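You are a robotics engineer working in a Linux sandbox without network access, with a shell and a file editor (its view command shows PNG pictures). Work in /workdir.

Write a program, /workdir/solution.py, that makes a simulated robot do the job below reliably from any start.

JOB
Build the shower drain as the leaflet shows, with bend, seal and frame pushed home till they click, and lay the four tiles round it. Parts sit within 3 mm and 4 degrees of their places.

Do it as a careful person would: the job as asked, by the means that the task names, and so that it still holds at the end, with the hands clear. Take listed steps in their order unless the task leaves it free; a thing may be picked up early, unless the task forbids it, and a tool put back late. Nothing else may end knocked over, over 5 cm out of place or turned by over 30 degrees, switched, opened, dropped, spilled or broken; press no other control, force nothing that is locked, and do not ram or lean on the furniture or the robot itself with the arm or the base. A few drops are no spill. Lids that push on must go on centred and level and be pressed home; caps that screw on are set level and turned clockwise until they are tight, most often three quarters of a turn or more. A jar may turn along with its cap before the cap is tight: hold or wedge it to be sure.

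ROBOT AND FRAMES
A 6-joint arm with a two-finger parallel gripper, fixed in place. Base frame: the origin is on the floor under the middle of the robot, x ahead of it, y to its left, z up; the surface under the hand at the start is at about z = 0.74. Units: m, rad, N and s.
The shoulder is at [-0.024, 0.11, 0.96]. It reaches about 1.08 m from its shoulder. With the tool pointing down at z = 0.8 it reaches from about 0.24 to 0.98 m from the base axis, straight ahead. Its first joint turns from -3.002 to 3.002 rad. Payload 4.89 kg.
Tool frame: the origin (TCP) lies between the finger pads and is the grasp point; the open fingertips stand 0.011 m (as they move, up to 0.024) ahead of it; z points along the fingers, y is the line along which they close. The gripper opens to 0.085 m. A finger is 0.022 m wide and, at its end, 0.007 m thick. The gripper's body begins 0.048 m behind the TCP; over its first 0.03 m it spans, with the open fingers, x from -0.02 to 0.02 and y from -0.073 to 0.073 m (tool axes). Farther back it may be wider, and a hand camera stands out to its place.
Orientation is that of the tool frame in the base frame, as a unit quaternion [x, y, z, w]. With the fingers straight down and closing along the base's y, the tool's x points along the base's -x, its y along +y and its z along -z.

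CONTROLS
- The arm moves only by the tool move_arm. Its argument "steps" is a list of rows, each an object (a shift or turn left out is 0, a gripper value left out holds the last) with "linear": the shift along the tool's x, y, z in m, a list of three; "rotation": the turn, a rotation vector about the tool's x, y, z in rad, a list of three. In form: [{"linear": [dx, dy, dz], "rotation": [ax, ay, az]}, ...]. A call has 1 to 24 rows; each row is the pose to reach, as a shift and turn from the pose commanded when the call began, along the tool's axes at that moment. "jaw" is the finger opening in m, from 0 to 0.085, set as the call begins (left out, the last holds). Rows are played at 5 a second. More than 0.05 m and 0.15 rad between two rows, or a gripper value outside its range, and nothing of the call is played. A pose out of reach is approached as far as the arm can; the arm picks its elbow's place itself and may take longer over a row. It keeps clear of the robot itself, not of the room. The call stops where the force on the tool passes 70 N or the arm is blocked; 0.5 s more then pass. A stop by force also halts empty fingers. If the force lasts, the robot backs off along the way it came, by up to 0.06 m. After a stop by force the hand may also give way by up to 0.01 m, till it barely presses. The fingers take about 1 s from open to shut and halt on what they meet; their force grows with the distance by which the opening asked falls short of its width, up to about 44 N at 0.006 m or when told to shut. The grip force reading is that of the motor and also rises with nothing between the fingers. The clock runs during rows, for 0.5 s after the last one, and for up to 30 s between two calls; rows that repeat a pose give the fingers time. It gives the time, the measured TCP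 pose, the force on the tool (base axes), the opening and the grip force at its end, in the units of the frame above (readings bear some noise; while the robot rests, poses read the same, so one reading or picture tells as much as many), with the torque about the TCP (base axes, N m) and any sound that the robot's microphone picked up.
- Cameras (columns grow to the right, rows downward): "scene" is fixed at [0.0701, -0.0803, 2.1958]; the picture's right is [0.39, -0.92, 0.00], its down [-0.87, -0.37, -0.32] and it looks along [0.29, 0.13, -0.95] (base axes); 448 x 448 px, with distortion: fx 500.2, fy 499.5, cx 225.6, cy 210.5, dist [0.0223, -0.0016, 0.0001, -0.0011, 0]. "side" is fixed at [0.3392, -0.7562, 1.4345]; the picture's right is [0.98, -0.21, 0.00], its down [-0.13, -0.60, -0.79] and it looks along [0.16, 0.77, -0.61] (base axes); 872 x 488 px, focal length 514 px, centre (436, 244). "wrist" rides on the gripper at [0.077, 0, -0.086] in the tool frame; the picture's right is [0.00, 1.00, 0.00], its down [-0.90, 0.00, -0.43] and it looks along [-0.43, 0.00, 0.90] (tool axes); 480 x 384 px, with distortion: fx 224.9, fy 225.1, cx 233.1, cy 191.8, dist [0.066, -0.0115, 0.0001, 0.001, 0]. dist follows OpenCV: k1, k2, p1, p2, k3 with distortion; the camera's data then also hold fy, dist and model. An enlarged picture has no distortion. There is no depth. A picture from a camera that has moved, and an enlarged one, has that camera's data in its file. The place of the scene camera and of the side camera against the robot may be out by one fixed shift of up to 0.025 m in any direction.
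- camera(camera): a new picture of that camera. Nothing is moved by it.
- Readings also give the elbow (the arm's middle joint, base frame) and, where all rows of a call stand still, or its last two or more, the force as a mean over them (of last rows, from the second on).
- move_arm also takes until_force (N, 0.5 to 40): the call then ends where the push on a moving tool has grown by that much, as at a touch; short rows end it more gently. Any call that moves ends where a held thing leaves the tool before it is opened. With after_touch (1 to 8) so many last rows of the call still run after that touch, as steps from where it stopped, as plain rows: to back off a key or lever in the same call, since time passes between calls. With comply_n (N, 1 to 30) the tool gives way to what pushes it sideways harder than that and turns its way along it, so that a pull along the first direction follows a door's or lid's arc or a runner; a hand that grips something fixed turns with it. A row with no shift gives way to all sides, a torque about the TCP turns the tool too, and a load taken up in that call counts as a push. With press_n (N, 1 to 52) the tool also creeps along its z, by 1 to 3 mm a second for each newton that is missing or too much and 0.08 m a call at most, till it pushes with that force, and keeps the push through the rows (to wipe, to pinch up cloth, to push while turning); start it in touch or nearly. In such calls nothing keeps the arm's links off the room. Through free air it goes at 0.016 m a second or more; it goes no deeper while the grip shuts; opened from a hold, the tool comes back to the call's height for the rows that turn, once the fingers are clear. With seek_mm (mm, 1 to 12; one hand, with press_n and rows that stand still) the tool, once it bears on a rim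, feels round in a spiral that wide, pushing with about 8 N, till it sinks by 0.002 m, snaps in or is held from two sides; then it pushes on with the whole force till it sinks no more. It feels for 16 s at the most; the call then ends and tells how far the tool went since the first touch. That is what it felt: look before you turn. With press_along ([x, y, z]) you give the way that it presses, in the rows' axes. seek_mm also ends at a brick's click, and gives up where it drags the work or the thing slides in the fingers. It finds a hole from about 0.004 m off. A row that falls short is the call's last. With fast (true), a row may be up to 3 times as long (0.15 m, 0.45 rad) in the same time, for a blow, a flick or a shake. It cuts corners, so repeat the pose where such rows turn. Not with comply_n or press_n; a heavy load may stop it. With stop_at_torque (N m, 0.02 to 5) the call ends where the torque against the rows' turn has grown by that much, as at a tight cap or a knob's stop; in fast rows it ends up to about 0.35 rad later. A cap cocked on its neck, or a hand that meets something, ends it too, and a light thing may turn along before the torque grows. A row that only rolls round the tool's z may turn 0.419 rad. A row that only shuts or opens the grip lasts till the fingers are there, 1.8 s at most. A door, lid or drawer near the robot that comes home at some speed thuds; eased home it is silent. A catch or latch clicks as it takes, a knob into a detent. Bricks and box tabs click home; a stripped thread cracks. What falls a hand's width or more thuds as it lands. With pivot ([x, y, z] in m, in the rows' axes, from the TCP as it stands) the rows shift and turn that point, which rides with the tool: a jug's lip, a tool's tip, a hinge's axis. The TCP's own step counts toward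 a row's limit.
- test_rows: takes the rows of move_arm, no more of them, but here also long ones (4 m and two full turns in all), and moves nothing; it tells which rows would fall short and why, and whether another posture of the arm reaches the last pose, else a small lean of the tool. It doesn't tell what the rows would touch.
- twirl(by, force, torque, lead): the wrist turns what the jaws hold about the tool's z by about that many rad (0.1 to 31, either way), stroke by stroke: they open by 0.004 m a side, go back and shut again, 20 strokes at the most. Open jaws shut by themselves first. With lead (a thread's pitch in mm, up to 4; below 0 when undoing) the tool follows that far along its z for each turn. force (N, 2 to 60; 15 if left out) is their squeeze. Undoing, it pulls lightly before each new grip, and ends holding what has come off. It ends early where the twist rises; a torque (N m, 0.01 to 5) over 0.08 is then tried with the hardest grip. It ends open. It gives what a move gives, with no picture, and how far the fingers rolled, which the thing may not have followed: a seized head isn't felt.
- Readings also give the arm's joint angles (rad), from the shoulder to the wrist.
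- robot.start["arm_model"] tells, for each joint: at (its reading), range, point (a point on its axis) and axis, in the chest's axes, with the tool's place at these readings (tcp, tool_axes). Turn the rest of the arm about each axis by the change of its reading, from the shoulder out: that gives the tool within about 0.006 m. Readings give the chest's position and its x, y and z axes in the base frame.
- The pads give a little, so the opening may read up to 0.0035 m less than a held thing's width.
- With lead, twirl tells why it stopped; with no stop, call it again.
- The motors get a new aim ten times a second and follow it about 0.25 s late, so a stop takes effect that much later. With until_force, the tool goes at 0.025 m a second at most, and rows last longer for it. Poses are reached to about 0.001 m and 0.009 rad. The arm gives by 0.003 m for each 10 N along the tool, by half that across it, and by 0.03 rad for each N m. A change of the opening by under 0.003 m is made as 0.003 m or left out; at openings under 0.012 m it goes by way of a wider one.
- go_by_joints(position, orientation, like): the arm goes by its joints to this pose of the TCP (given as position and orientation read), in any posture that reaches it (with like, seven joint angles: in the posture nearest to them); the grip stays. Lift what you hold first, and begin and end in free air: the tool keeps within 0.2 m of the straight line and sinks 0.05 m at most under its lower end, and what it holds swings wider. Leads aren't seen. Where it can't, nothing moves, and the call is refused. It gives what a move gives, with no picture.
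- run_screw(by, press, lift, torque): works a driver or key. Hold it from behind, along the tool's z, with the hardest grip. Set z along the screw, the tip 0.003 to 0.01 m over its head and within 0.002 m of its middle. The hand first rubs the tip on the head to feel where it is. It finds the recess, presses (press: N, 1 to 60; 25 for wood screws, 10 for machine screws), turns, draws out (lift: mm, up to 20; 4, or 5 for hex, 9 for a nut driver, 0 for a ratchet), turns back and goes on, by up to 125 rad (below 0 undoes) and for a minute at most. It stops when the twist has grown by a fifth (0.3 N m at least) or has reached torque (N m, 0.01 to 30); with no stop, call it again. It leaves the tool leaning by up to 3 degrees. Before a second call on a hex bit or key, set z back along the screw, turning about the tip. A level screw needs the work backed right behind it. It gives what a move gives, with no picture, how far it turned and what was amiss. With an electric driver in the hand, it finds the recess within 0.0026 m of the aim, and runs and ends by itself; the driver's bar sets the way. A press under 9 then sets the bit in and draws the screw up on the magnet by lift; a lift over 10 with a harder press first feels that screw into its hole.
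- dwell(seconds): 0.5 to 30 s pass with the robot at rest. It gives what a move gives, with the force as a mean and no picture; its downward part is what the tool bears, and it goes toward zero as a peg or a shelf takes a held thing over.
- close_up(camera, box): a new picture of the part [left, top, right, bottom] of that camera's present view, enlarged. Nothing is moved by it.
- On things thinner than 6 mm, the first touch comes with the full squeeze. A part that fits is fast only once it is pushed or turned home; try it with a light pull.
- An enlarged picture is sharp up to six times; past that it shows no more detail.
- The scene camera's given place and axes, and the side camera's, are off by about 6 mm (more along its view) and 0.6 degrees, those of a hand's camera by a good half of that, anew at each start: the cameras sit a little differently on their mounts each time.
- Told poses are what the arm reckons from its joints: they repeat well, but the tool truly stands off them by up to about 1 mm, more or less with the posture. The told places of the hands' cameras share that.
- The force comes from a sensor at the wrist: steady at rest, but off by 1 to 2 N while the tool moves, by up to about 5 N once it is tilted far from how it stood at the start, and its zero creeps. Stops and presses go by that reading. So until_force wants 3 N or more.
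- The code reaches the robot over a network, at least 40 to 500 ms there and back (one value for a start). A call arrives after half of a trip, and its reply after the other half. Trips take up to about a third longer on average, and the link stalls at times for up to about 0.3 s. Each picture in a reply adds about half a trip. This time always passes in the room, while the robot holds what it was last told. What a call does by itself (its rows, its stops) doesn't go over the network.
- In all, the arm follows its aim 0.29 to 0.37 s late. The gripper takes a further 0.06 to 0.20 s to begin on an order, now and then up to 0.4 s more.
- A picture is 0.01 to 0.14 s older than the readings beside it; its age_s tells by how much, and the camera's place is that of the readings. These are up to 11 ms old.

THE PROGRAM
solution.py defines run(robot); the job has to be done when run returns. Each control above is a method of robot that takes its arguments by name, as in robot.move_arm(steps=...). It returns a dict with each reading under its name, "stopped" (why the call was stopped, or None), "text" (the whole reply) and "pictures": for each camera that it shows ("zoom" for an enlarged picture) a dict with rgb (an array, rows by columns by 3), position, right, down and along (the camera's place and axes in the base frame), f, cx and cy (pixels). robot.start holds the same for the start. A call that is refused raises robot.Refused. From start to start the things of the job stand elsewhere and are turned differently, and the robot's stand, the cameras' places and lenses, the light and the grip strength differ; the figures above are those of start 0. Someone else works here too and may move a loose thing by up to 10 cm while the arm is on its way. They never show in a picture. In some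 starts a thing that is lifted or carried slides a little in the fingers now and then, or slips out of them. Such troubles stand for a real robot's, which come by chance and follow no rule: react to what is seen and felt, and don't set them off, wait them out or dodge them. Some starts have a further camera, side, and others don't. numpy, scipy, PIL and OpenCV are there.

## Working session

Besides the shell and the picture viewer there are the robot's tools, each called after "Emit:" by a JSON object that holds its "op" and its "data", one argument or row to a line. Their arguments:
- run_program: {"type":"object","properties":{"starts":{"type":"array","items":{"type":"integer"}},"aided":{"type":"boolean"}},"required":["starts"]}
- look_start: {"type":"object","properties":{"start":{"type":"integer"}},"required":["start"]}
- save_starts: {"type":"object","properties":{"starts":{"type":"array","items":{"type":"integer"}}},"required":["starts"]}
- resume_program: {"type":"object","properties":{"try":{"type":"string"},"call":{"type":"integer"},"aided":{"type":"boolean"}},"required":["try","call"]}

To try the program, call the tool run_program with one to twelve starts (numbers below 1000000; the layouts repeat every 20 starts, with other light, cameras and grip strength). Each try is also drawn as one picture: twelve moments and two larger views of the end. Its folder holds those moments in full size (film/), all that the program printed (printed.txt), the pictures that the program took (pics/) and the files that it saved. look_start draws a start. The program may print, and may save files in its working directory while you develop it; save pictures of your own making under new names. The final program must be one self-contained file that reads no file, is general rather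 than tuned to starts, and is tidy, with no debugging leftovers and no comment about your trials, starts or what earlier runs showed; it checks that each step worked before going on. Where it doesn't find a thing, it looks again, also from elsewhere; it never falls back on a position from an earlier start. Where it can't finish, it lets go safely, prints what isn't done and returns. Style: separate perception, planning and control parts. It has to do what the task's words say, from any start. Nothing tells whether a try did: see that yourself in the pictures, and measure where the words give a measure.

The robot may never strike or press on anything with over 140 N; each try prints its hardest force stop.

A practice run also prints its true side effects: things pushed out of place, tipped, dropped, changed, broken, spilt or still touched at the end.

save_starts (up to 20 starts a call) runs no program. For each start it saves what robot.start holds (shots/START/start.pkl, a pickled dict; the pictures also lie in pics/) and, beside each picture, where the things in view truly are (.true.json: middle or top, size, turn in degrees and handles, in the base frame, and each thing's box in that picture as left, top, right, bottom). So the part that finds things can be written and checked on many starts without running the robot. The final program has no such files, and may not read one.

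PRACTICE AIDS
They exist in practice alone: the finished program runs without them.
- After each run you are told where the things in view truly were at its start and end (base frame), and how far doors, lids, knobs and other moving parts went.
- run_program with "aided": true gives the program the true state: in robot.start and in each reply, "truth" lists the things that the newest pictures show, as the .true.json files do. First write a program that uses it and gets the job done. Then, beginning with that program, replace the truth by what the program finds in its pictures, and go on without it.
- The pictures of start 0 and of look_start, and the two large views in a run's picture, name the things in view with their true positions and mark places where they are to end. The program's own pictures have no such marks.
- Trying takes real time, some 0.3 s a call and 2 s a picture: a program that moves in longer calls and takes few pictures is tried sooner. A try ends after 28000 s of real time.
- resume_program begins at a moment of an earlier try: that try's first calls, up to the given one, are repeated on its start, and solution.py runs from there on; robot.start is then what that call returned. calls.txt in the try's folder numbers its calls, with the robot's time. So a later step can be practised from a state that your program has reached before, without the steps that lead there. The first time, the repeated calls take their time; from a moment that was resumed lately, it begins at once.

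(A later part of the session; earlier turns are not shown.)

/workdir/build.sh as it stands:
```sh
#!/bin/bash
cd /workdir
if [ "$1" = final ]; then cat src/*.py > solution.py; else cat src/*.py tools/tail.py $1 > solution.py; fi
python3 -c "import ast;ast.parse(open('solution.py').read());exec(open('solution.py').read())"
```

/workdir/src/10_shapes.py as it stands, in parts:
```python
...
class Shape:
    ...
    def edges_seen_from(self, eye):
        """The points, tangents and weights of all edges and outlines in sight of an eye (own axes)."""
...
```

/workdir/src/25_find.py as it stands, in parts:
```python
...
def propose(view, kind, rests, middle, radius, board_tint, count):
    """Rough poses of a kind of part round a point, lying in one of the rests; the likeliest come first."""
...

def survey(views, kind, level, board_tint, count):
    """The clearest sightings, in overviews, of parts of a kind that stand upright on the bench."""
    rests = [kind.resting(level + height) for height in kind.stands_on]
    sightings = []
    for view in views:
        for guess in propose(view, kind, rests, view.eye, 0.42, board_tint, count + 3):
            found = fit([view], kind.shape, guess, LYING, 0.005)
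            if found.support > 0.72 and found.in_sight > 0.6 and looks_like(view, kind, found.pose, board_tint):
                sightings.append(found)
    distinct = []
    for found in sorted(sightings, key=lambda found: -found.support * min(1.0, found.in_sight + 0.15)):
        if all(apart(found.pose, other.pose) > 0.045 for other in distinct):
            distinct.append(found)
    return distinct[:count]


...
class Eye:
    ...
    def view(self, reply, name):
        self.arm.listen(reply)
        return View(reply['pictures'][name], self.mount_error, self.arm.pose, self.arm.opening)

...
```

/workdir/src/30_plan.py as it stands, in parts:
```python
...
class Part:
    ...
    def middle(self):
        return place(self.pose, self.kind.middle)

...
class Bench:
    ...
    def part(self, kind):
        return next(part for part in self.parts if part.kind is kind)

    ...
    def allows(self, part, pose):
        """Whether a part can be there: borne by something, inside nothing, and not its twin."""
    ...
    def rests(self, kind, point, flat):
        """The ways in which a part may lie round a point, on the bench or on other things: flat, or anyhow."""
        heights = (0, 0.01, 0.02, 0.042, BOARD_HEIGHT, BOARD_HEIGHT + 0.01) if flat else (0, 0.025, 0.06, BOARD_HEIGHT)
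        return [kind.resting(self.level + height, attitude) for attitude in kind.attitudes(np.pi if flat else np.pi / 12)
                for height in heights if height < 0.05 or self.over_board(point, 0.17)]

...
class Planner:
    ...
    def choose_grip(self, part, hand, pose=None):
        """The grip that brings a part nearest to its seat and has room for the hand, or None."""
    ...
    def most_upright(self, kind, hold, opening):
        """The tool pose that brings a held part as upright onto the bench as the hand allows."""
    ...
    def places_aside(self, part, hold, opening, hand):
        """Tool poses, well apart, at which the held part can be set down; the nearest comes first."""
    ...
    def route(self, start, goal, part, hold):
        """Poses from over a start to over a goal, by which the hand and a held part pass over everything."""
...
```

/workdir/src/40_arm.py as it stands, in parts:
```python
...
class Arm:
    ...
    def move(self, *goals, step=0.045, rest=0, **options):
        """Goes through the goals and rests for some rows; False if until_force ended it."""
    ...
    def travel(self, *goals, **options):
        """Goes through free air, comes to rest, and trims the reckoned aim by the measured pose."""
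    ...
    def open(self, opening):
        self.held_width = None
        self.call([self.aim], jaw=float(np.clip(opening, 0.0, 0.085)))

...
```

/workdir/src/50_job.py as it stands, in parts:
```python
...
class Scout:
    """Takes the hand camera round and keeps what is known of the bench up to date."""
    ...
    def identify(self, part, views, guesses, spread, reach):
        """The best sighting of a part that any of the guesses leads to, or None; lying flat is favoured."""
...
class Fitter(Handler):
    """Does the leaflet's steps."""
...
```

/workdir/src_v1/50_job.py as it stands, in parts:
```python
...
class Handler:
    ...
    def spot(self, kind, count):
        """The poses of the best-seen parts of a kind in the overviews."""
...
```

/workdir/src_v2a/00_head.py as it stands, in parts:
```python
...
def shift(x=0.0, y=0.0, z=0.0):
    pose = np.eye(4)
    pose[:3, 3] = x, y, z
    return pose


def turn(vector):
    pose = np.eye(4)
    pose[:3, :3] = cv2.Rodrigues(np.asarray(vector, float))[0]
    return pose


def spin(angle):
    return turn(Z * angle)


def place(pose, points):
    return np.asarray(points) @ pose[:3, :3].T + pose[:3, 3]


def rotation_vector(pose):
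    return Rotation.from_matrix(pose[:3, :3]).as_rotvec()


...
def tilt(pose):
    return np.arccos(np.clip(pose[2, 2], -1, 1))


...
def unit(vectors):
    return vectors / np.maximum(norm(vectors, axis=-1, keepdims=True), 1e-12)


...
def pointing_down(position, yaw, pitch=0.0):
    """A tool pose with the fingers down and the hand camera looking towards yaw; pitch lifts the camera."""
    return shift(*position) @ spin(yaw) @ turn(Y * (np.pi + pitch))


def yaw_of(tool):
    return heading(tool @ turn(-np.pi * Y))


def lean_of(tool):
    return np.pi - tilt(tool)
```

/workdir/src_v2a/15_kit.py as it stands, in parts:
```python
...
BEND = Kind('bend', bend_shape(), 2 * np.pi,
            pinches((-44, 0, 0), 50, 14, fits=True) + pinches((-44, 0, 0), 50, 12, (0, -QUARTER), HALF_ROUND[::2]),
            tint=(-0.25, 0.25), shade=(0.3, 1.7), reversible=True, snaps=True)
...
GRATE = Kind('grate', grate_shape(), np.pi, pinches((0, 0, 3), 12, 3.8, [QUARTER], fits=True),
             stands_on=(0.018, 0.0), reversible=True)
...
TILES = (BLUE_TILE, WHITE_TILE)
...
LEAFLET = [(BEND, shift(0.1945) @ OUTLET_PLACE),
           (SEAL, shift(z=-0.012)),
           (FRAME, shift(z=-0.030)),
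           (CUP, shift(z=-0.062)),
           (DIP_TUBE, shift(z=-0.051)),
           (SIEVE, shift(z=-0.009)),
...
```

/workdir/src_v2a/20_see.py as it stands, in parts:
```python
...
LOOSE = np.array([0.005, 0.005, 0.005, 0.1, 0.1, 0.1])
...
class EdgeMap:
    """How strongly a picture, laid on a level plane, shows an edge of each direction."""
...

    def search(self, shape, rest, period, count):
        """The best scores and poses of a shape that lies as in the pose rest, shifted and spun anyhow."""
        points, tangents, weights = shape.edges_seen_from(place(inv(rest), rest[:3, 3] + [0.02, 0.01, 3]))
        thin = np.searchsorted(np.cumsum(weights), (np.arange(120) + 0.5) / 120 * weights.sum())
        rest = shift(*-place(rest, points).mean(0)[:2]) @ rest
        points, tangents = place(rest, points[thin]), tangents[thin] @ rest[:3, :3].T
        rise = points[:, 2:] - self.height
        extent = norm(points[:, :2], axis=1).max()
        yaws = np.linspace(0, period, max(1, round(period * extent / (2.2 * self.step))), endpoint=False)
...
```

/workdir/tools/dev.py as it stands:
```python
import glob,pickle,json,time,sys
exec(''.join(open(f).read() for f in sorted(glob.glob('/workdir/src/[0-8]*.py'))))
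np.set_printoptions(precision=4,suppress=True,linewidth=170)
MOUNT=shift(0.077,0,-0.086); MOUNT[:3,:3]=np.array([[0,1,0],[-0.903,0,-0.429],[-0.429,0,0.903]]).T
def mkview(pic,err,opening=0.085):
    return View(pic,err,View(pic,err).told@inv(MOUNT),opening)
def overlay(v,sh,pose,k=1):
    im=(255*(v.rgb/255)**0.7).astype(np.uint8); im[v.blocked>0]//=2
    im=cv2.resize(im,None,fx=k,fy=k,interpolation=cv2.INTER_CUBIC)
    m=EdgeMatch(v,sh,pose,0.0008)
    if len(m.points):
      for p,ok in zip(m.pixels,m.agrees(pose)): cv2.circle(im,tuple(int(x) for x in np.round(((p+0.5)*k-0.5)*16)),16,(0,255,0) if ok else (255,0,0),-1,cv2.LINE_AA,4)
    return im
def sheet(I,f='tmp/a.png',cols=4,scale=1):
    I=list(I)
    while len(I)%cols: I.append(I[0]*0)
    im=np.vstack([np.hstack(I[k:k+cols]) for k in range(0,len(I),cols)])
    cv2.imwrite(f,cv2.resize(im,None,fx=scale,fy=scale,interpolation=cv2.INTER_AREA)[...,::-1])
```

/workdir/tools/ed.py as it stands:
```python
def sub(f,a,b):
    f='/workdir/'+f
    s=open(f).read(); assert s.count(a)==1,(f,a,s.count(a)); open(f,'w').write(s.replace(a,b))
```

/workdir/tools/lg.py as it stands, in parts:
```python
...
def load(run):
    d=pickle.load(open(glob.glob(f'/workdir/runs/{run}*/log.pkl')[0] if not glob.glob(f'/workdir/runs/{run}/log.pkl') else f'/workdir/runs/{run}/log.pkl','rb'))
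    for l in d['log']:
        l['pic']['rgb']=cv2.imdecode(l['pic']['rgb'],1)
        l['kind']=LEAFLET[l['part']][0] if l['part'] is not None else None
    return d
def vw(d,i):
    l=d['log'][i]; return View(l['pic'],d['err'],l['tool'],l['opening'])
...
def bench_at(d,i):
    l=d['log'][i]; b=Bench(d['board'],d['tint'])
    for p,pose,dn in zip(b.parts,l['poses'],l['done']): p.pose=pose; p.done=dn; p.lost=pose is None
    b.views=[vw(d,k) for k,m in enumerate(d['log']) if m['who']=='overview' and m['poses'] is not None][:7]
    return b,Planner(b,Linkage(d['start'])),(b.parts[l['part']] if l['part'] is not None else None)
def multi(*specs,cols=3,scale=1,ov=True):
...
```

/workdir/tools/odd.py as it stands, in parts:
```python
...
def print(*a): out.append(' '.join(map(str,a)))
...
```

View /workdir/tmp/a.png

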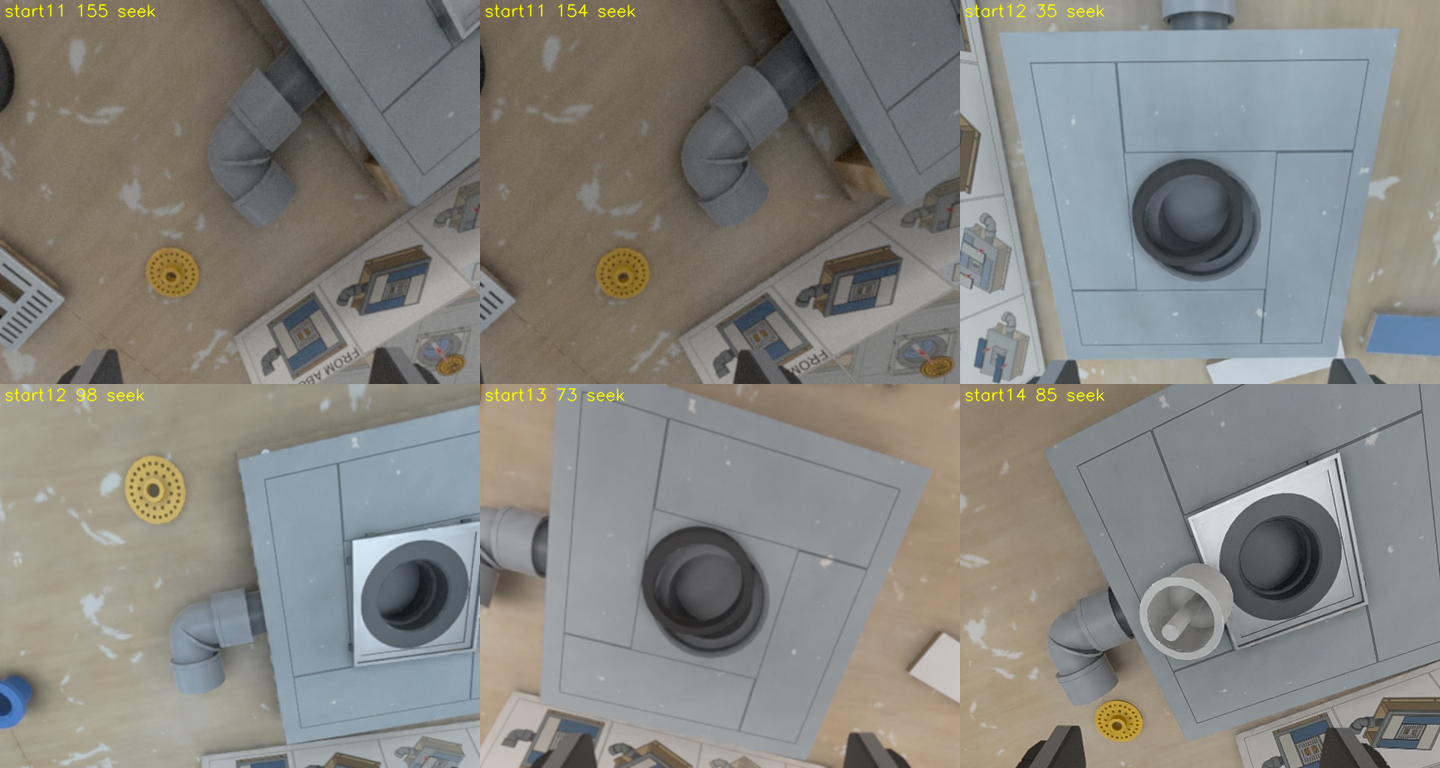

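```bash
cd /workdir && grep -n "bend" runs/016_start15/log.txt | head -12 | cut -c1-200; grep -n "bend" runs/016_start11/log.txt | head -9 | cut -c1-220;  grep -n "bend" runs/016_start12/log.txt | head -10 | cut -c1-220
```

```text
2:  68.4 #42 p20 take_stock  bend(623.8 481.1 765.6 h-95.8 t0.0) seal(492.0 -231.9 740.6 h3.3 t0.0) frame(468.3 -26.5 740.6 h36.7 t0.0) trap cup(605.7 -334.2 740.6 h-0.0 t0.0) dip tube(822.6 -448.2 74
7: 134.7 #58 p22 look_closely bend 0.87 (642.7 496.7 765.6 h-96.2 t0.0) [0.87, 0.87, 0.49] [([0.643, 0.497, 0.765], 39.0, 90)]
8: 143.8 #62 p22 grasp bend  fits cost 0.51 lean 0 roll 0.89 w49.7
10:INJECT drop bend lean 0 [-0.296 -0.067  0.065]
11:bend: it slipped out of the fingers
12: 163.9 #75 p25 seek bend NONE [0.31, 0.29, 0.27] [([0.543, 0.253, 0.776], -60.0, 148)]
13: 163.9 #75 p25 seek bend NONE [0.29, 0.28, 0.27] [([0.543, 0.253, 0.776], -60.0, 148)]
14: 196.0 #77 p26 seek bend NONE [0.37, 0.29, 0.28] [([0.543, 0.253, 0.776], -60.0, 148)]
15: 201.3 #79 p27 seek bend NONE [0.37, 0.32, 0.29] [([0.543, 0.253, 0.776], -60.0, 148)]
16: 206.3 #81 p28 seek bend NONE [0.39, 0.3, 0.27] [([0.543, 0.253, 0.776], -60.0, 148)]
17: 210.9 #83 p29 seek bend NONE [0.48, 0.37, 0.37] [([0.543, 0.253, 0.776], -60.0, 148)]
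18: 216.4 #85 p30 seek bend NONE [0.44, 0.41, 0.33] [([0.543, 0.253, 0.776], -60.0, 148)]
2:  70.0 #42 p20 take_stock  bend(489.0 489.0 765.7 h-104.5 t0.0) seal(637.3 -218.8 740.7 h6.0 t0.0) frame(507.1 -38.5 740.7 h9.3 t0.0) trap cup(537.2 -339.5 740.7 h-0.0 t0.0) dip tube(825.5 -398.2 740.7 h4.8 t0.0) sieve
3: 103.8 #44 p21 look_closely bend 0.85 (511.1 501.8 765.8 h-104.1 t0.0) [0.85, 0.84, 0.25] [([0.511, 0.502, 0.765], 31.0, 90)]
4: 113.6 #48 p21 grasp bend  fits cost 0.50 lean 0 roll 0.64 w49.7
6:INJECT drop bend lean 0 [-0.338 -0.176  0.065]
7:bend: it slipped out of the fingers
8: 132.2 #61 p24 seek bend 0.73 (568.1 283.8 766.5 h-123.7 t8.4) [0.73, 0.72, 0.62] [([0.569, 0.284, 0.767], -145.0, 94)]
9: 132.2 #61 p24 seek bend 0.73 (568.1 283.8 766.6 h-123.7 t8.6) [0.73, 0.73, 0.73] [([0.569, 0.284, 0.767], -145.0, 94)]
10: 166.8 #65 p26 measure bend 0.81 (568.7 283.9 767.9 h-124.6 t12.3) [0.81] [([0.569, 0.284, 0.767], -145.0, 94)]
11: 166.8 #65 p26 locate bend cpu 31
2:  66.2 #42 p20 take_stock  bend(632.0 477.2 765.2 h-67.1 t0.0) seal(419.7 -121.5 740.2 h-3.9 t0.0) frame(534.1 -334.9 740.2 h-0.2 t0.0) trap cup(661.3 -322.9 740.2 h-0.0 t0.0) dip tube(708.2 -419.5 740.2 h-5.2 t0.0) si
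7: 128.4 #57 p22 look_closely bend 0.84 (641.4 500.0 765.2 h-66.8 t0.0) [0.84, 0.84, 0.56] [([0.642, 0.5, 0.765], 68.0, 90)]
8: 137.4 #61 p22 grasp bend  fits cost 0.52 lean 0 roll 1.40 w49.5
10:INJECT drop bend lean 0 [-0.228 -0.037  0.065]
11:bend: it slipped out of the fingers
12: 156.2 #74 p25 seek bend 0.85 (681.1 211.9 768.3 h-90.0 t10.9) [0.85, 0.85, 0.85] [([0.681, 0.211, 0.768], -135.0, 81)]
13: 164.9 #78 p27 measure bend 0.86 (681.0 211.6 768.1 h-90.2 t13.0) [0.86] [([0.681, 0.211, 0.768], -135.0, 81)]
14: 174.2 #82 p27 grasp bend  fits cost 0.58 lean 13 roll 1.34 w49.5
15: 180.7 #86 p28 check_hold bend moved [ 0.1 -0.2 -0.1] [ 0.1  0.  -0.3] [0.85] w49.5 [ 0.6969 -0.2418  0.8808] [([0.697, -0.242, 0.881], -75.0, 89)]
16: 187.2 #90 p29 check_hold bend moved [-0.1  0.2 -0. ] [ 0.2  0.  -0. ] [0.85, 0.82, 0.82] w49.5 [ 0.6963 -0.2329  0.7772] [([0.697, -0.233, 0.777], -98.0, 89)]
```

```bash
cd /workdir && grep -n "bend 0\.\|grasp bend" runs/016_start15/log.txt | head -8 | cut -c1-120; cat > tmp/m.py <<'E'
exec(open('/workdir/tools/lg.py').read())
d=load('016_start15'); print([(i,l['who']) for i,l in enumerate(d['log']) if i>30 and l['who']!='seek'][:6])
E
python3 tmp/m.py
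```

```text
7: 134.7 #58 p22 look_closely bend 0.87 (642.7 496.7 765.6 h-96.2 t0.0) [0.87, 0.87, 0.49] [([0.643, 0.497, 0.765], 39.0
8: 143.8 #62 p22 grasp bend  fits cost 0.51 lean 0 roll 0.89 w49.7
22: 266.7 #99 p36 seek bend 0.84 (542.9 253.3 775.6 h-0.2 t79.0) [0.84, 0.83, 0.73] [([0.543, 0.253, 0.776], -60.0, 148)
23: 301.3 #103 p38 measure bend 0.80 (542.9 253.0 777.1 h-0.2 t78.6) [0.8] [([0.543, 0.253, 0.776], -60.0, 148)]
25: 311.4 #107 p38 grasp bend  NOFIT cost 2.07 lean 19 roll 0.81 w50.0
[(37, 'measure'), (38, 'measure')]
```

```bash
cd /workdir && cat > tmp/m.py <<'E'
exec(open('/workdir/tools/lg.py').read())
multi(('016_start15',37,38,22),ov=False)
E
python3 tmp/m.py
```

```text
(no output)
```

View /workdir/tmp/a.png

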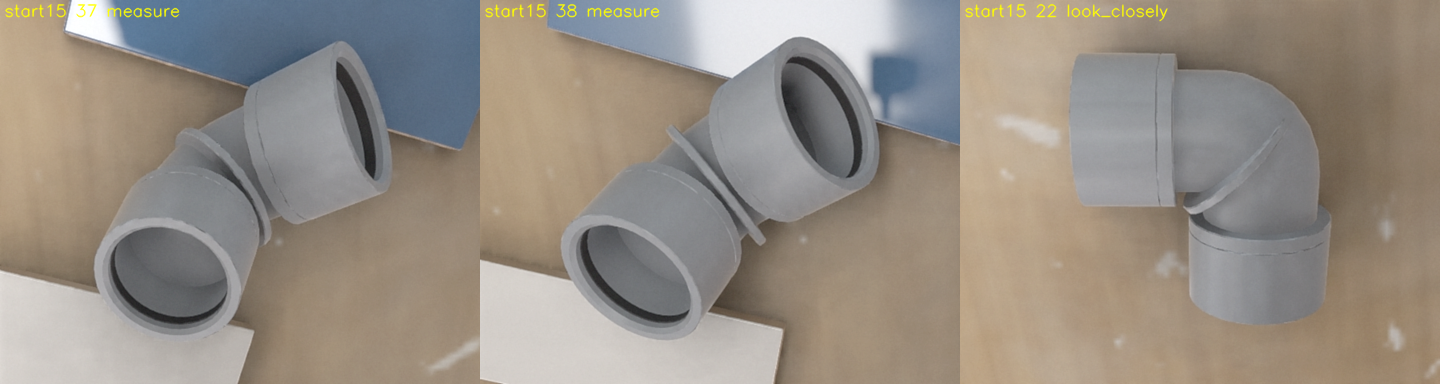

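```bash
cd /workdir; grep -h -c "slipped" runs/011_*/log.txt | tr '\n' ' '; echo; grep "slipped\|closed to" runs/011_*/log.txt runs/013_*/log.txt runs/015_*/log.txt | cut -c1-110; grep "left the tool" runs/016_*/log.txt | grep -v "push_bend\|press_home" | cut -c1-150
```

```text
3 0 0 0 0 0 1 0 
runs/011_start1/log.txt:bend: the fingers closed to 0 mm, not 10 mm
runs/011_start1/log.txt:bend: it slipped out of the fingers
runs/011_start1/log.txt:sieve: it slipped out of the fingers
runs/011_start1/log.txt:white tile: it slipped out of the fingers
runs/011_start2/log.txt:trap cup: the fingers closed to 0 mm, not 10 mm
runs/011_start5/log.txt:trap cup: the fingers closed to 0 mm, not 10 mm
runs/011_start7/log.txt:trap cup: the fingers closed to 0 mm, not 10 mm
runs/011_start7/log.txt:white tile: it slipped out of the fingers
runs/011_start8/log.txt:trap cup: the fingers closed to 0 mm, not 10 mm
runs/015_start0/log.txt:blue tile: it slipped out of the fingers
runs/015_start0/log.txt:blue tile: it slipped out of the fingers
runs/015_start4/log.txt:trap cup: the fingers closed to 0 mm, not 10 mm
runs/015_start4/log.txt:grate: it slipped out of the fingers
runs/015_start9/log.txt:frame: the fingers closed to 0 mm, not 24 mm
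runs/016_start13/log.txt: 585.9   #253 go_over [0.7826, -0.1779, 0.8865] F[-0.7, -0.1, -0.2] w20.9/2  row 3: the held thing left the tool
runs/016_start13/log.txt: 898.7   #388 _go_over2 [0.4738, -0.187, 1.0094] F[-0.1, 0.5, -0.7] w0.0/18 thud row 5: the held thing left the tool
runs/016_start13/log.txt:1014.9   #430 go_over [0.4347, -0.3794, 0.9525] F[-0.1, 0.1, -0.3] w0.0/39  row 4: the held thing left the tool
runs/016_start13/log.txt:1378.1   #612 feel [0.6936, -0.366, 0.8306] F[0.9, 0.8, -0.7] w27.2/0  row 5: the held thing left the tool
runs/016_start13/log.txt:1616.3   #739 _go_over2 [0.4997, -0.3347, 1.0041] F[0.1, 0.6, -0.6] w0.0/42 thud row 5: the held thing left the tool
runs/016_start13/log.txt:1973.2   #928 pick_up [0.8107, 0.275, 0.7821] F[-0.7, 0.8, -1.1] w35.1/2  row 3: the held thing left the tool
```

```bash
cd /workdir && cat tools/dev.py | head -40; cat > tools/mkcases.py <<'E'
# collects the three-view seeks of logged runs, with the true place, into tmp/cases.pkl
exec(open('/workdir/tools/lg.py').read())
cases=[]
for run in sorted(r.split('/')[-2] for a in sys.argv[1:] for r in glob.glob(f'/workdir/runs/{a}_*/log.pkl')):
    d=load(run); L=d['log']; i=0; seen=set()
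    while i<len(L)-2:
        l=L[i]
        e=[vw(d,k).eye for k in range(i,i+3)] if all(L[k]['who']=='seek' for k in range(i,i+3)) else None
        if e is None or norm((e[0]+e[1])/2-e[2])>0.02 or abs(norm(e[0]-e[1])-0.18)>0.03: i+=1; continue
        kind=l['kind']; tr=[t for t in (L[i+2]['truth'] or []) if all(w in t['name'] for w in kind.name.split()) and 'rest' not in t['name']]
        yaw=yaw_of(L[i+2]['tool']); point=e[2]-0.3*place(spin(yaw),(-0.2,0,1))
        if kind in TILES:
            tw=[p for k,p in enumerate(l['poses']) if LEAFLET[k][0] is kind and k!=l['part']][0]
            tr=[t for t in tr if tw is None or norm(np.array(t['centre'])[:2]-tw[:2,3])>0.01]
        t=tr[0] if tr else None
        near=t is not None and norm(np.array(t['centre'])[:2]-point[:2])<0.15
        key=(l['part'],tuple(np.round(t['centre'],2)) if near else None)
        if key not in seen:
            seen.add(key); cases.append(dict(run=run,i=i,point=point,truth=t,near=near))
        i+=3
pickle.dump(cases,open('/workdir/tmp/cases.pkl','wb'))
print(len(cases),sum(c['near'] for c in cases))
E
python3 tools/mkcases.py 015 016
```

```text
import glob,pickle,json,time,sys
exec(''.join(open(f).read() for f in sorted(glob.glob('/workdir/src/[0-8]*.py'))))
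np.set_printoptions(precision=4,suppress=True,linewidth=170)
MOUNT=shift(0.077,0,-0.086); MOUNT[:3,:3]=np.array([[0,1,0],[-0.903,0,-0.429],[-0.429,0,0.903]]).T
def mkview(pic,err,opening=0.085):
    return View(pic,err,View(pic,err).told@inv(MOUNT),opening)
def overlay(v,sh,pose,k=1):
    im=(255*(v.rgb/255)**0.7).astype(np.uint8); im[v.blocked>0]//=2
    im=cv2.resize(im,None,fx=k,fy=k,interpolation=cv2.INTER_CUBIC)
    m=EdgeMatch(v,sh,pose,0.0008)
    if len(m.points):
      for p,ok in zip(m.pixels,m.agrees(pose)): cv2.circle(im,tuple(int(x) for x in np.round(((p+0.5)*k-0.5)*16)),16,(0,255,0) if ok else (255,0,0),-1,cv2.LINE_AA,4)
    return im
def sheet(I,f='tmp/a.png',cols=4,scale=1):
    I=list(I)
    while len(I)%cols: I.append(I[0]*0)
    im=np.vstack([np.hstack(I[k:k+cols]) for k in range(0,len(I),cols)])
    cv2.imwrite(f,cv2.resize(im,None,fx=scale,fy=scale,interpolation=cv2.INTER_AREA)[...,::-1])
90 80
```

```bash
cd /workdir && cat > tmp/e1.py <<'E'
exec(open('/workdir/tools/ed.py').read())
sub('src/20_see.py','''    def search(self, shape, rest, period, count):''','''    def rate(self, shape, pose, shifts):
        """The scores of a shape in a pose, after each of the shifts."""
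        eye = self.view.eye
        points, tangents, weights = shape.edges_seen_from(place(inv(pose), eye))
        rays = place(pose, [points, points + 1e-4 * tangents])[:, None] + shifts[:, None] - eye
        at, ahead = eye[:2] + rays[..., :2] * (self.height - eye[2]) / rays[..., 2:]
        dx, dy = np.moveaxis(ahead - at, -1, 0)
        layers = np.round(np.arctan2(dy, dx) * self.DIRECTIONS / np.pi).astype(int) % self.DIRECTIONS
        cells = np.clip(np.round((at - [self.xs[0], self.ys[0]]) / self.step), 0, np.subtract(self.valid.shape, 1))
        i, j = np.moveaxis(cells.astype(int), -1, 0)
        return self.strength[layers, i, j] @ weights / (255 * weights.sum())

    def search(self, shape, rest, period, count):''')
sub('src/25_find.py','''def survey(views''','''def triangulate(views, kind, guesses, middle, radius, count):
    """The best few guesses from the last view, each moved along its line of sight to suit all views."""
    maps = [EdgeMap(view, middle, radius + kind.radius + 0.03, middle[2], 0.0018) for view in views]
    rated = []
    for guess in guesses:
        shifts = np.arange(-0.021, 0.022, 0.003)[:, None] * unit(views[-1].eye - place(guess, kind.middle))
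        scores = sum(edge_map.rate(kind.shape, guess, shifts) for edge_map in maps)
        rated.append((scores.max(), shift(*shifts[scores.argmax()]) @ guess))
    distinct = []
    for _, pose in sorted(rated, key=lambda entry: -entry[0]):
        if all(norm(place(pose - other, kind.shape.points), axis=1).max() > 0.008 for other in distinct[:count]):
            distinct.append(pose)
    return distinct[:count]


def survey(views''')
E
python3 tmp/e1.py; cat > tmp/b1.py <<'E'
exec(open('/workdir/tools/lg.py').read())
import os; from multiprocessing import Pool
cv2.setNumThreads(1)
cases=pickle.load(open('/workdir/tmp/cases.pkl','rb'))
def old(self,part,views,point):
    bench,kind=self.bench,part.kind; found=None
    for flat in (True, False):
        if found is None or found.support < 0.85:
            guesses = propose(views[-1], kind, bench.rests(kind, point, flat), point, 0.15, bench.tint, 3)
            guesses = list(islice((guess for guess in guesses if bench.allows(part, guess)), 16))
            found = self.identify(part, views, guesses + ([found.pose] if found else []), LOOSE, 0.006)
    return found
def new(self,part,views,point):
    bench,kind=self.bench,part.kind; found=None
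    for flat in (True, False):
        if found is None or found.support < 0.85:
            guesses = propose(views[-1], kind, bench.rests(kind, point, flat), point, 0.15, bench.tint, 3)
            guesses = triangulate(views,kind,guesses[:150],point,0.15,8)
            found = self.identify(part, views, guesses + ([found.pose] if found else []), LOOSE, 0.005)
    return found
def cur(self,part,views,point): return self.spot(part,views,point)
D={}
def setup(c):
    if c['run'] not in D: D.clear(); D[c['run']]=load(c['run'])
    d=D[c['run']]; b,pl,part=bench_at(d,c['i']); s=Scout.__new__(Scout); s.bench=b; s.planner=pl
    return s,part,[vw(d,c['i']+k) for k in range(3)]
def one(k):
    c=cases[k]; s,part,views=setup(c); t0=time.process_time()
    f=globals()[sys.argv[1]](s,part,views,c['point']); t=time.process_time()-t0
    err=norm(place(f.pose,part.kind.middle)-c['truth']['centre'])*1000 if f and c['truth'] else -1
    ok=(f is not None and f.support>0.65 and 0<=err<4) if c['near'] else (f is None or f.support<=0.65 or 0<=err<4)
    return ok,t,'%d %s p%d %s near%d T%s -> %s err %.1f cpu %.0f'%(k,c['run'],c['i'],part.kind.name,c['near'],c['truth'] and c['truth']['tilt'],f and '%.2f t%.0f'%(f.support,np.degrees(tilt(f.pose))),err,t), (f.support if f else 0), c['near'], (f is not None and c['truth'] and part.kind not in (BEND,GRATE) and abs(np.degrees(tilt(f.pose))-c['truth']['tilt'])>6)
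if __name__=='__main__':
    ks=[int(a) for a in sys.argv[2:]] or range(len(cases))
    R=Pool(2).map(one,ks,chunksize=4 if len(ks)>12 else 1)
    for ok,t,s,sup,near,badt in R:
        if not ok or badt or len(ks)<13 or (near and sup<0.7): print('OK ' if ok else 'BAD',s)
    print(sum(r[0] for r in R),len(R),'cpu mean %.1f'%np.mean([r[1] for r in R]))
E
export OMP_NUM_THREADS=1 OPENBLAS_NUM_THREADS=1; time python3 tmp/b1.py new
```

```text
Still running in the background as job /tmp/bash_jobs.1000/9c32be946763 (pid 4581).
```

```bash
cd /workdir && grep -n -A7 "#404 " runs/016_start13/log.txt | cut -c1-200; python3 tools/odd.py 016_start13 | cut -c1-120 | sed -n '/#620/,$p' | awk '!/cannot get/' | head -50
```

```text
124: 952.6 #404 p99 grasp frame  NOFIT cost 8.41 lean 51 roll 1.79 w64.0
125- 964.7   #411 let_go [0.4716, -0.4855, 1.0353] F[-1.2, 0.2, 0.0] w79.9/0 thud 
126- 966.9 #412 p99 set_aside frame  (471.7 -485.6 740.0 h15.9 t0.0) True
127- 978.6 #420 p102 seek frame 0.67 (458.0 -409.0 760.0 h38.0 t0.0) [0.67, 0.67, 0.66] [([0.458, -0.409, 0.76], -52.0, 0)]
128- 978.6 #420 p102 seek frame 0.67 (458.0 -409.0 760.0 h38.0 t0.0) [0.67, 0.67, 0.66] [([0.458, -0.409, 0.76], -52.0, 0)]
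129-1003.8 #424 p104 measure frame 0.84 (457.8 -409.4 759.7 h38.1 t0.0) [0.84, 0.83] [([0.458, -0.409, 0.76], -52.0, 0)]
130-1003.8 #424 p104 locate frame cpu 22
131-1012.1 #428 p104 grasp frame  fits cost 0.62 lean 0 roll 1.71 w23.7
#620 p140 seek dip tube 0.79 (614.6 -428.7 761.0 h94.1 t179.6) T180
#624 p142 measure dip tube 0.95 (614.8 -428.2 761.8 h105.3 t179.8) T180
#629 p142 grasp dip tube NOFIT cost 8.35 lean 52 roll -1.50 w32.8
#636 p142 set_aside dip tube (607.3 -433.0 740.0 h104.9 t0.0) True
#643 p145 seek dip tube 0.98 (620.6 -419.7 761.0 h41.9 t72.7) T73
#647 p147 measure dip tube 0.98 (620.6 -419.8 760.9 h41.9 t72.8) T73
#651 p147 grasp dip tube NOFIT cost 1.80 lean 25 roll -1.73 w53.2
#688 bring [0.7565, -0.0667, 1.016] F[-0.7, -0.1, -0.2] w32.3/0 thud
INJECT drop sieve lean 29 [ 0.043 -0.023 0.181]
#697 p155 seek sieve 0.94 (766.9 -55.6 835.2 h0.0 t10.6) T12
#701 p157 measure sieve 0.97 (766.9 -55.6 835.9 h-0.0 t11.9) T12
#705 p157 grasp sieve NOFIT cost 2.49 lean 21 roll -1.41 w18.3
#739 _go_over2 [0.4997, -0.3347, 1.0041] F[0.1, 0.6, -0.6] w0.0/42 thud row 5: the held thing left the tool
#747 p165 seek grate 1.00 (483.1 -339.0 742.4 h62.1 t0.0) T0
#751 p167 measure grate 0.85 (482.9 -338.9 742.4 h62.4 t0.0) T0
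#779 bring [0.6474, 0.3437, 1.0031] F[-0.2, 0.7, -0.5] w64.4/0 thud
INJECT drop blue tile lean 0 [-0.367 -0.132 0.181]
#788 p174 seek blue tile 0.91 (637.7 337.4 745.0 h171.3 t0.0) T0 0
#792 p176 measure blue tile 0.73 (637.9 337.8 745.2 h171.5 t0.0) T0 0
#814 p179 measure blue tile 0.64 OFF [-1. -0.2 -0. ] tw-0.2 t0.0 T0 0
#825 bring [0.523, 0.0895, 1.0114] F[-0.7, 0.8, -1.1] w64.4/0 thud
INJECT drop blue tile lean 11 [-0.113 -0.257 0.181]
#834 p183 seek blue tile 0.78 (518.1 85.6 745.0 h151.8 t0.0) T0 0
#838 p185 measure blue tile 0.83 (518.2 86.1 746.7 h151.6 t3.6) T0 0
INJECT drop white tile lean 32 [-0.187 -0.102 0.181]
#880 p192 seek white tile 0.91 (725.5 161.2 750.2 h18.3 t3.4) T5 0
#884 p194 measure white tile 0.85 (725.4 161.4 748.9 h18.4 t6.1) T5 0
#888 p194 grasp white tile NOFIT cost 2.80 lean 30 roll 0.26 w50.4
#928 pick_up [0.8107, 0.275, 0.7821] F[-0.7, 0.8, -1.1] w35.1/2 row 3: the held thing left the tool
#936 p202 seek white tile 0.82 (810.6 275.2 745.0 h74.7 t0.0) T0 0
#940 p204 measure white tile 0.74 (810.5 275.5 744.9 h74.7 t0.0) T0 0
#950 bring [0.8059, 0.1964, 1.0162] F[-0.9, 0.1, -0.9] w64.4/0 thud
INJECT drop white tile lean 23 [-0.22 0.026 0.181]
#959 p207 seek white tile 0.91 (803.5 181.6 745.1 h51.7 t0.0) T0 0
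#963 p209 measure white tile 0.88 (803.7 181.7 744.8 h51.8 t0.0) T0 0
#997 p218 measure blue tile 0.66 OFF [ 1.3 -0.1 0. ] tw-0.1 t0.0 T0 0
Not done: bend, seal
real 2739 s cpu 668 s
```

```bash
cd /workdir && sed -n '403,413p' runs/016_start13/calls.txt | cut -c1-260; cat /tmp/bash_jobs.1000/9c32be946763/stdout /tmp/bash_jobs.1000/9c32be946763/stderr
```

```text
403 950.3 s move_arm
404 952.6 s move_arm
405 954.0 s move_arm
406 956.1 s move_arm
407 960.3 s move_arm
408 961.3 s move_arm
409 962.3 s move_arm
410 963.3 s move_arm
411 964.7 s move_arm
412 966.9 s move_arm
413 968.6 s move_arm
```

```bash
cd /workdir && cat > tmp/m.py <<'E'
exec(open('/workdir/tools/lg.py').read())
d=load('016_start13'); b,pl,part=bench_at(d,99); l=d['log'][99]; part.pose=l['result']
g=pl.choose_grip(part,l['tool']); print(g.cost,g.tool)
hold=inv(part.pose)@g.tool
u=pl.most_upright(part.kind,hold,0.064); print(u,np.degrees(lean_of(u)),np.degrees(tilt(u@inv(hold))))
t=next(pl.places_aside(part,hold,0.064,g.tool)); print(t)
print([np.round(p[:3,3],3) for p in pl.route(g.tool,t,part,hold)])
print(d['log'][100]['t'],d['log'][100]['n'])
E
python3 tmp/m.py;  grep -n -B3 -A3 "#411 " runs/016_start13/log.txt | cut -c1-100
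```

```text
8.414445488809712 [[-0.6276 -0.0624  0.7761  0.3629]
 [-0.062   0.9976  0.0301 -0.2533]
 [-0.7761 -0.0292 -0.6299  0.7741]
 [ 0.      0.      0.      1.    ]]
[[-0.3244 -0.5    -0.803   0.0156]
 [-0.1873  0.866  -0.4636  0.009 ]
 [ 0.9272  0.     -0.3746  0.7946]
 [ 0.      0.      0.      1.    ]] 67.99999999999997 59.99999999999999
[[-0.2649 -0.7071 -0.6556  0.4727]
 [-0.2649  0.7071 -0.6556 -0.4873]
 [ 0.9272  0.     -0.3746  0.7946]
 [ 0.      0.      0.      1.    ]]
[array([ 0.363, -0.253,  1.035]), array([ 0.473, -0.487,  1.039]), array([ 0.473, -0.487,  1.019])]
974.4 416
122- 941.7 #400 p99 measure frame 0.59 (372.1 -253.2 758.6 h88.6 t178.0) [0.59] [([0.372, -0.253, 0.
123- 941.7 #400 p99 locate frame cpu 34
124- 952.6 #404 p99 grasp frame  NOFIT cost 8.41 lean 51 roll 1.79 w64.0
125: 964.7   #411 let_go [0.4716, -0.4855, 1.0353] F[-1.2, 0.2, 0.0] w79.9/0 thud 
126- 966.9 #412 p99 set_aside frame  (471.7 -485.6 740.0 h15.9 t0.0) True
127- 978.6 #420 p102 seek frame 0.67 (458.0 -409.0 760.0 h38.0 t0.0) [0.67, 0.67, 0.66] [([0.458, -0
128- 978.6 #420 p102 seek frame 0.67 (458.0 -409.0 760.0 h38.0 t0.0) [0.67, 0.67, 0.66] [([0.458, -0
```

```bash
cd /workdir && cat /tmp/bash_jobs.1000/9c32be946763/stdout; cat > tmp/m.py <<'E'
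exec(open('/workdir/tools/lg.py').read())
s=pickle.load(open('shots/0/start.pkl','rb')); m=s['arm_model']
for k in m: print(k,np.round(m[k],3).tolist() if not isinstance(m[k],str) else m[k])
E
python3 tmp/m.py
```

```text
OK  16 016_start11 p225 blue tile near1 T0 -> 0.84 t7 err 3.5 cpu 66
BAD 17 016_start11 p234 blue tile near1 T180 -> 0.59 t0 err 254.3 cpu 58
BAD 18 016_start11 p240 blue tile near1 T0 -> None err -1.0 cpu 33
BAD 25 016_start12 p33 seal near1 T21 -> None err -1.0 cpu 9
OK  28 016_start12 p96 trap cup near0 T0 -> 0.56 t89 err 403.5 cpu 9
BAD 29 016_start12 p120 dip tube near0 TNone -> 0.76 t180 err -1.0 cpu 9
BAD 40 016_start13 p71 seal near1 T160 -> None err -1.0 cpu 9
OK  43 016_start13 p100 frame near1 T0 -> 0.67 t0 err 0.0 cpu 27
OK  44 016_start13 p105 frame near1 T0 -> 0.69 t0 err 0.9 cpu 26
BAD 46 016_start13 p128 dip tube near0 TNone -> 0.85 t179 err -1.0 cpu 2
84 90 cpu mean 23.2
at [0.653, 0.071, 0.0, 1.731, 1.802, 1.57, 0.653]
range [[-2.967, 2.967], [-1.658, 1.955], [0.0, 0.0], [0.035, 2.862], [-1.152, 4.765], [-2.967, 2.967], [-3.054, 3.054]]
point [[0.06, 0.0, 0.0], [-0.024, 0.11, 0.0], [-0.024, 0.11, 0.0], [0.08, 0.024, 0.424], [0.383, 0.256, 0.334], [0.306, 0.357, 0.334], [0.385, 0.418, 0.234]]
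axis [[0.0, 0.0, 1.0], [-0.608, 0.794, 0.0], [0.0, 0.0, 0.0], [-0.608, 0.794, 0.0], [0.608, -0.794, 0.0], [-0.794, -0.608, -0.0], [0.0, 0.0, -1.0]]Traceback (most recent call last):
  File "/workdir/tmp/m.py", line 3, in <module>
    for k in m: print(k,np.round(m[k],3).tolist() if not isinstance(m[k],str) else m[k])
                        ~~~~~~~~^^^^^^^^
    return _wrapfunc(a, 'round', decimals=decimals, out=out)
    return _wrapit(obj, method, *args, **kwds)
    result = getattr(arr, method)(*args, **kwds)
numpy._core._exceptions._UFuncOutputCastingError: Cannot cast ufunc 'multiply' output from dtype('float64') to dtype('bool') with casting rule 'same_kind'
```

```bash
cd /workdir && cat > tmp/x2.py <<'E'
def build(self):
    arm=self.arm; STATE['job']=self
    A=np.array([[-0.6276,-0.0624,0.7761,0.3629],[-0.062,0.9976,0.0301,-0.2533],[-0.7761,-0.0292,-0.6299,1.035],[0,0,0,1]])
    B=np.array([[-0.2649,-0.7071,-0.6556,0.4727],[-0.2649,0.7071,-0.6556,-0.4873],[0.9272,0.,-0.3746,1.039],[0,0,0,1]])
    A,B=[shift(*P[:3,3])@turn(rotation_vector(P)) for P in (A,B)]
    arm.travel(pointing_down((0.4,0,1.1),0)); arm.travel(A); _print(arm.reply['position'],arm.reply['joint angles'])
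    arm.move(B,shift(z=-0.02)@B,rest=2); _print({k:v for k,v in arm.reply.items() if k!='pictures'})
    arm.move(shift(z=-0.1)@B,rest=2); _print(arm.reply['text'][:400])
    arm.aim=arm.pose
    rows=[inv(arm.aim)@p for p in (shift(z=-0.1)@B,shift(1,0,0)@B)]
    r=self.eye.robot.r.test_rows(steps=[{'linear': row[:3, 3].tolist(), 'rotation': rotation_vector(row).tolist()} for row in rows]); _print(r)
Fitter.build=build
E
bash build.sh tmp/x2.py
```

```text
(no output)
```

Emit:
{"op": "run_program", "data": {
  "starts": [13],
  "aided": true
}}

```text
start 13: the program ran to its end; ended at 11 s after 6 calls; force stops 0; side effects: none; picture: runs/017_start13/film.png
truly, at the start (base frame, m): trap cup middle [0.854, -0.286, 0.772], turned 97.0 degrees; dip tube middle [0.746, -0.509, 0.761], turned 67.0 degrees; hair sieve middle [0.753, -0.223, 0.746], turned -155.0 degrees; drain grate middle [0.499, -0.337, 0.76], turned -107.0 degrees; blue floor tile middle [0.64, 0.357, 0.745], turned -8.0 degrees; white floor tile middle [0.657, 0.25, 0.745], turned 6.0 degrees; blue floor tile middle [0.523, 0.09, 0.745], turned -29.0 degrees; white floor tile middle [0.812, 0.276, 0.745], turned -105.0 degrees; waste bend middle [0.659, 0.486, 0.765], turned 28.0 degrees; lip seal middle [0.55, -0.032, 0.746], turned -97.0 degrees; drain frame middle [0.507, -0.167, 0.76], turned -57.0 degrees
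truly, at the end (base frame, m): trap cup middle [0.854, -0.286, 0.772], turned 97.0 degrees; dip tube middle [0.746, -0.509, 0.761], turned 67.0 degrees; hair sieve middle [0.753, -0.223, 0.746], turned -155.0 degrees; drain grate middle [0.499, -0.337, 0.76], turned -107.0 degrees; blue floor tile middle [0.64, 0.357, 0.745], turned -8.0 degrees; white floor tile middle [0.657, 0.25, 0.745], turned 6.0 degrees; blue floor tile middle [0.523, 0.09, 0.745], turned -29.0 degrees; white floor tile middle [0.812, 0.276, 0.745], turned -105.0 degrees; waste bend middle [0.659, 0.486, 0.765], turned 28.0 degrees; lip seal middle [0.55, -0.032, 0.746], turned -97.0 degrees; drain frame middle [0.507, -0.167, 0.76], turned -57.0 degrees; grate rest middle [0.499, -0.337, 0.749], turned -107.0 degrees; rose cover middle [0.618, -0.595, 0.745], turned -90.0 degrees; mortise lock middle [0.72, -0.695, 0.771], turned -90.0 degrees; lock rest middle [0.729, -0.695, 0.752], turned -90.0 degrees; keyhole plate middle [0.618, -0.79, 0.744], turned -90.0 degrees
'text': "would fall short: row 1, 2 (row 1: the arm would meet the robot's body; short by 0.022 m and 0.07 rad; no clear posture reaches the last pose from here)", 'would fall short': "row 1, 2 (row 1: the arm would meet the robot's body; short by 0.022 m and 0.07 rad; no clear posture reaches the last pose from here)", 'truth': [{'name': 'trap cup', 'centre': [0.854, -0.286, 0.772], 'size': [0.055, 0.055, 0.065], 'yaw': 97.0, 'tilt': 0, 'foot_top_z': [0.74, 0.805]}, {'name': 'dip tube', 'centre': [0.746, -0.509, 0.761], 'size': [0.055, 0.055, 0.042], 'yaw': 67.0, 'tilt': 0, 'foot_top_z': [0.74, 0.782]}, {'name': 'hair sieve', 'centre': [0.753, -0.223, 0.746], 'size': [0.054, 0.054, 0.012], 'yaw': -155.0, 'tilt': 0, 'foot_top_z':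 [0.74, 0.752]}, {'name': 'drain grate', 'centre': [0.499, -0.337, 0.76], 'size': [0.094, 0.094, 0.005], 'yaw': -107.0, 'tilt': 0, 'foot_top_z': [0.758, 0.763]}, {'name': 'blue floor tile', 'centre': [0.64, 0.357, 0.745], 'size': [0.153, 0.05, 0.01], 'yaw': -8.0, 'tilt': 0, 'foot_top_z': [0.74, 0.75]}, {'name': 'white floor tile', 'centre': [0.657, 0.25, 0.745], 'size': [0.153, 0.05, 0.01], 'yaw': 6.0, 'tilt': 0, 'foot_top_z': [0.74, 0.75]}, {'name': 'blue floor tile', 'centre': [0.523, 0.09, 0.745], 'size': [0.153, 0.05, 0.01], 'yaw': -29.0, 'tilt': 0, 'foot_top_z': [0.74, 0.75]}, {'name': 'white floor tile', 'centre': [0.812, 0.276, 0.745], 'size': [0.153, 0.05, 0.01], 'yaw': -105.0, 'tilt': 0, 'foot_top_z': [0.74, 0.75]}, {'name': 'waste bend', 'centre': [0.659, 0.486, 0.765], 'size': [0.05, 0.085, 0.085], 'yaw': 28.0, 'tilt': 90, 'foot_top_z': [0.74, 0.79]}, {'name': 'lip seal', 'centre': [0.55, -0.032, 0.746], 'size': [0.08, 0.08, 0.012], 'yaw': -97.0, 'tilt': 0, 'foot_top_z': [0.74, 0.752]}, {'name': 'drain frame', 'centre': [0.507, -0.167, 0.76], 'size': [0.105, 0.105, 0.04], 'yaw': -57.0, 'tilt': 0, 'foot_top_z': [0.74, 0.78]}, {'name': 'grate rest', 'centre': [0.499, -0.337, 0.749], 'size': [0.08, 0.07, 0.018], 'yaw': -107.0, 'tilt': 0, 'foot_top_z': [0.74, 0.758]}, {'name': 'rose cover', 'centre': [0.618, -0.595, 0.745], 'size': [0.054, 0.054, 0.009], 'yaw': -90.0, 'tilt': 0, 'foot_top_z': [0.74, 0.749]}, {'name': 'mortise lock', 'centre': [0.72, -0.695, 0.771], 'size': [0.235, 0.091, 0.02], 'yaw': -90.0, 'tilt': 0, 'foot_top_z': [0.761, 0.781]}, {'name': 'lock rest', 'centre': [0.729, -0.695, 0.752], 'size': [0.18, 0.072, 0.024], 'yaw': -90.0, 'tilt': 0, 'foot_top_z': [0.74, 0.764]}], 'pictures': {}}
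Not done: all steps
```

```bash
cd /workdir && sed "s/'truth'.*//" runs/017_start13/printed.txt | cut -c1-1100 | head -12
```

```text
[0.363, -0.2539, 1.0355] [-1.642, -0.541, 0.0, 2.429, 1.751, 0.691, -1.784]
{'stopped': None, 'text': "t: 9.1\nposition: [0.47, -0.4793, 1.0391]\norientation: [-0.314, 0.786, -0.219, -0.486]\nft_force: [-1.1, 0.1, -0.2]\ntorque: [-0.04, -0.1, 0.16]\nopening: 0.0853\ngrip_force: 0.0\njoint angles: [-0.73, 0.463, 0.0, 1.611, 1.997, 2.693, -1.442]\nelbow: [0.2062, -0.1209, 1.3401]\nout of reach, approached as far as the arm can: row 16 (row 16: the arm would meet the robot's body; short by 0.009 m and 0.07 rad)\njoints allow a turn about the tool's z of: [1.745, 0.0]\nchest position: [0.0002, 0.0, 0.9601]\nchest axes: [[1.0, 0.0, 0.0], [0.0, 1.0, 0.0], [0.0, 0.0, 1.0]]", 't': 9.1, 'position': [0.47, -0.4793, 1.0391], 'orientation': [-0.314, 0.786, -0.219, -0.486], 'ft_force': [-1.1, 0.1, -0.2], 'torque': [-0.04, -0.1, 0.16], 'opening': 0.0853, 'grip_force': 0.0, 'joint angles': [-0.73, 0.463, 0.0, 1.611, 1.997, 2.693, -1.442], 'elbow': [0.2062, -0.1209, 1.3401], 'out of reach, approached as far as the arm can': "row 16 (row 16: the arm would meet the robot's body; short by 0.009 m and 0.07 rad)", "joints allow a turn about the tool's z of": [1.745, 0.0], 'chest
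t: 10.6
position: [0.4749, -0.4779, 0.9589]
orientation: [-0.314, 0.786, -0.22, -0.486]
ft_force: [-1.0, 0.0, 0.4]
mean force: [-0.84, -0.34, -0.06]
torque: [0.03, -0.16, 0.17]
opening: 0.0853
grip_force: 0.2
joint angles: [-0.723, 0.574, 0.0, 1.67, 2.155, 2.693, -1.428]
elbow: [0.238, -0.1469, 1.3169]
```

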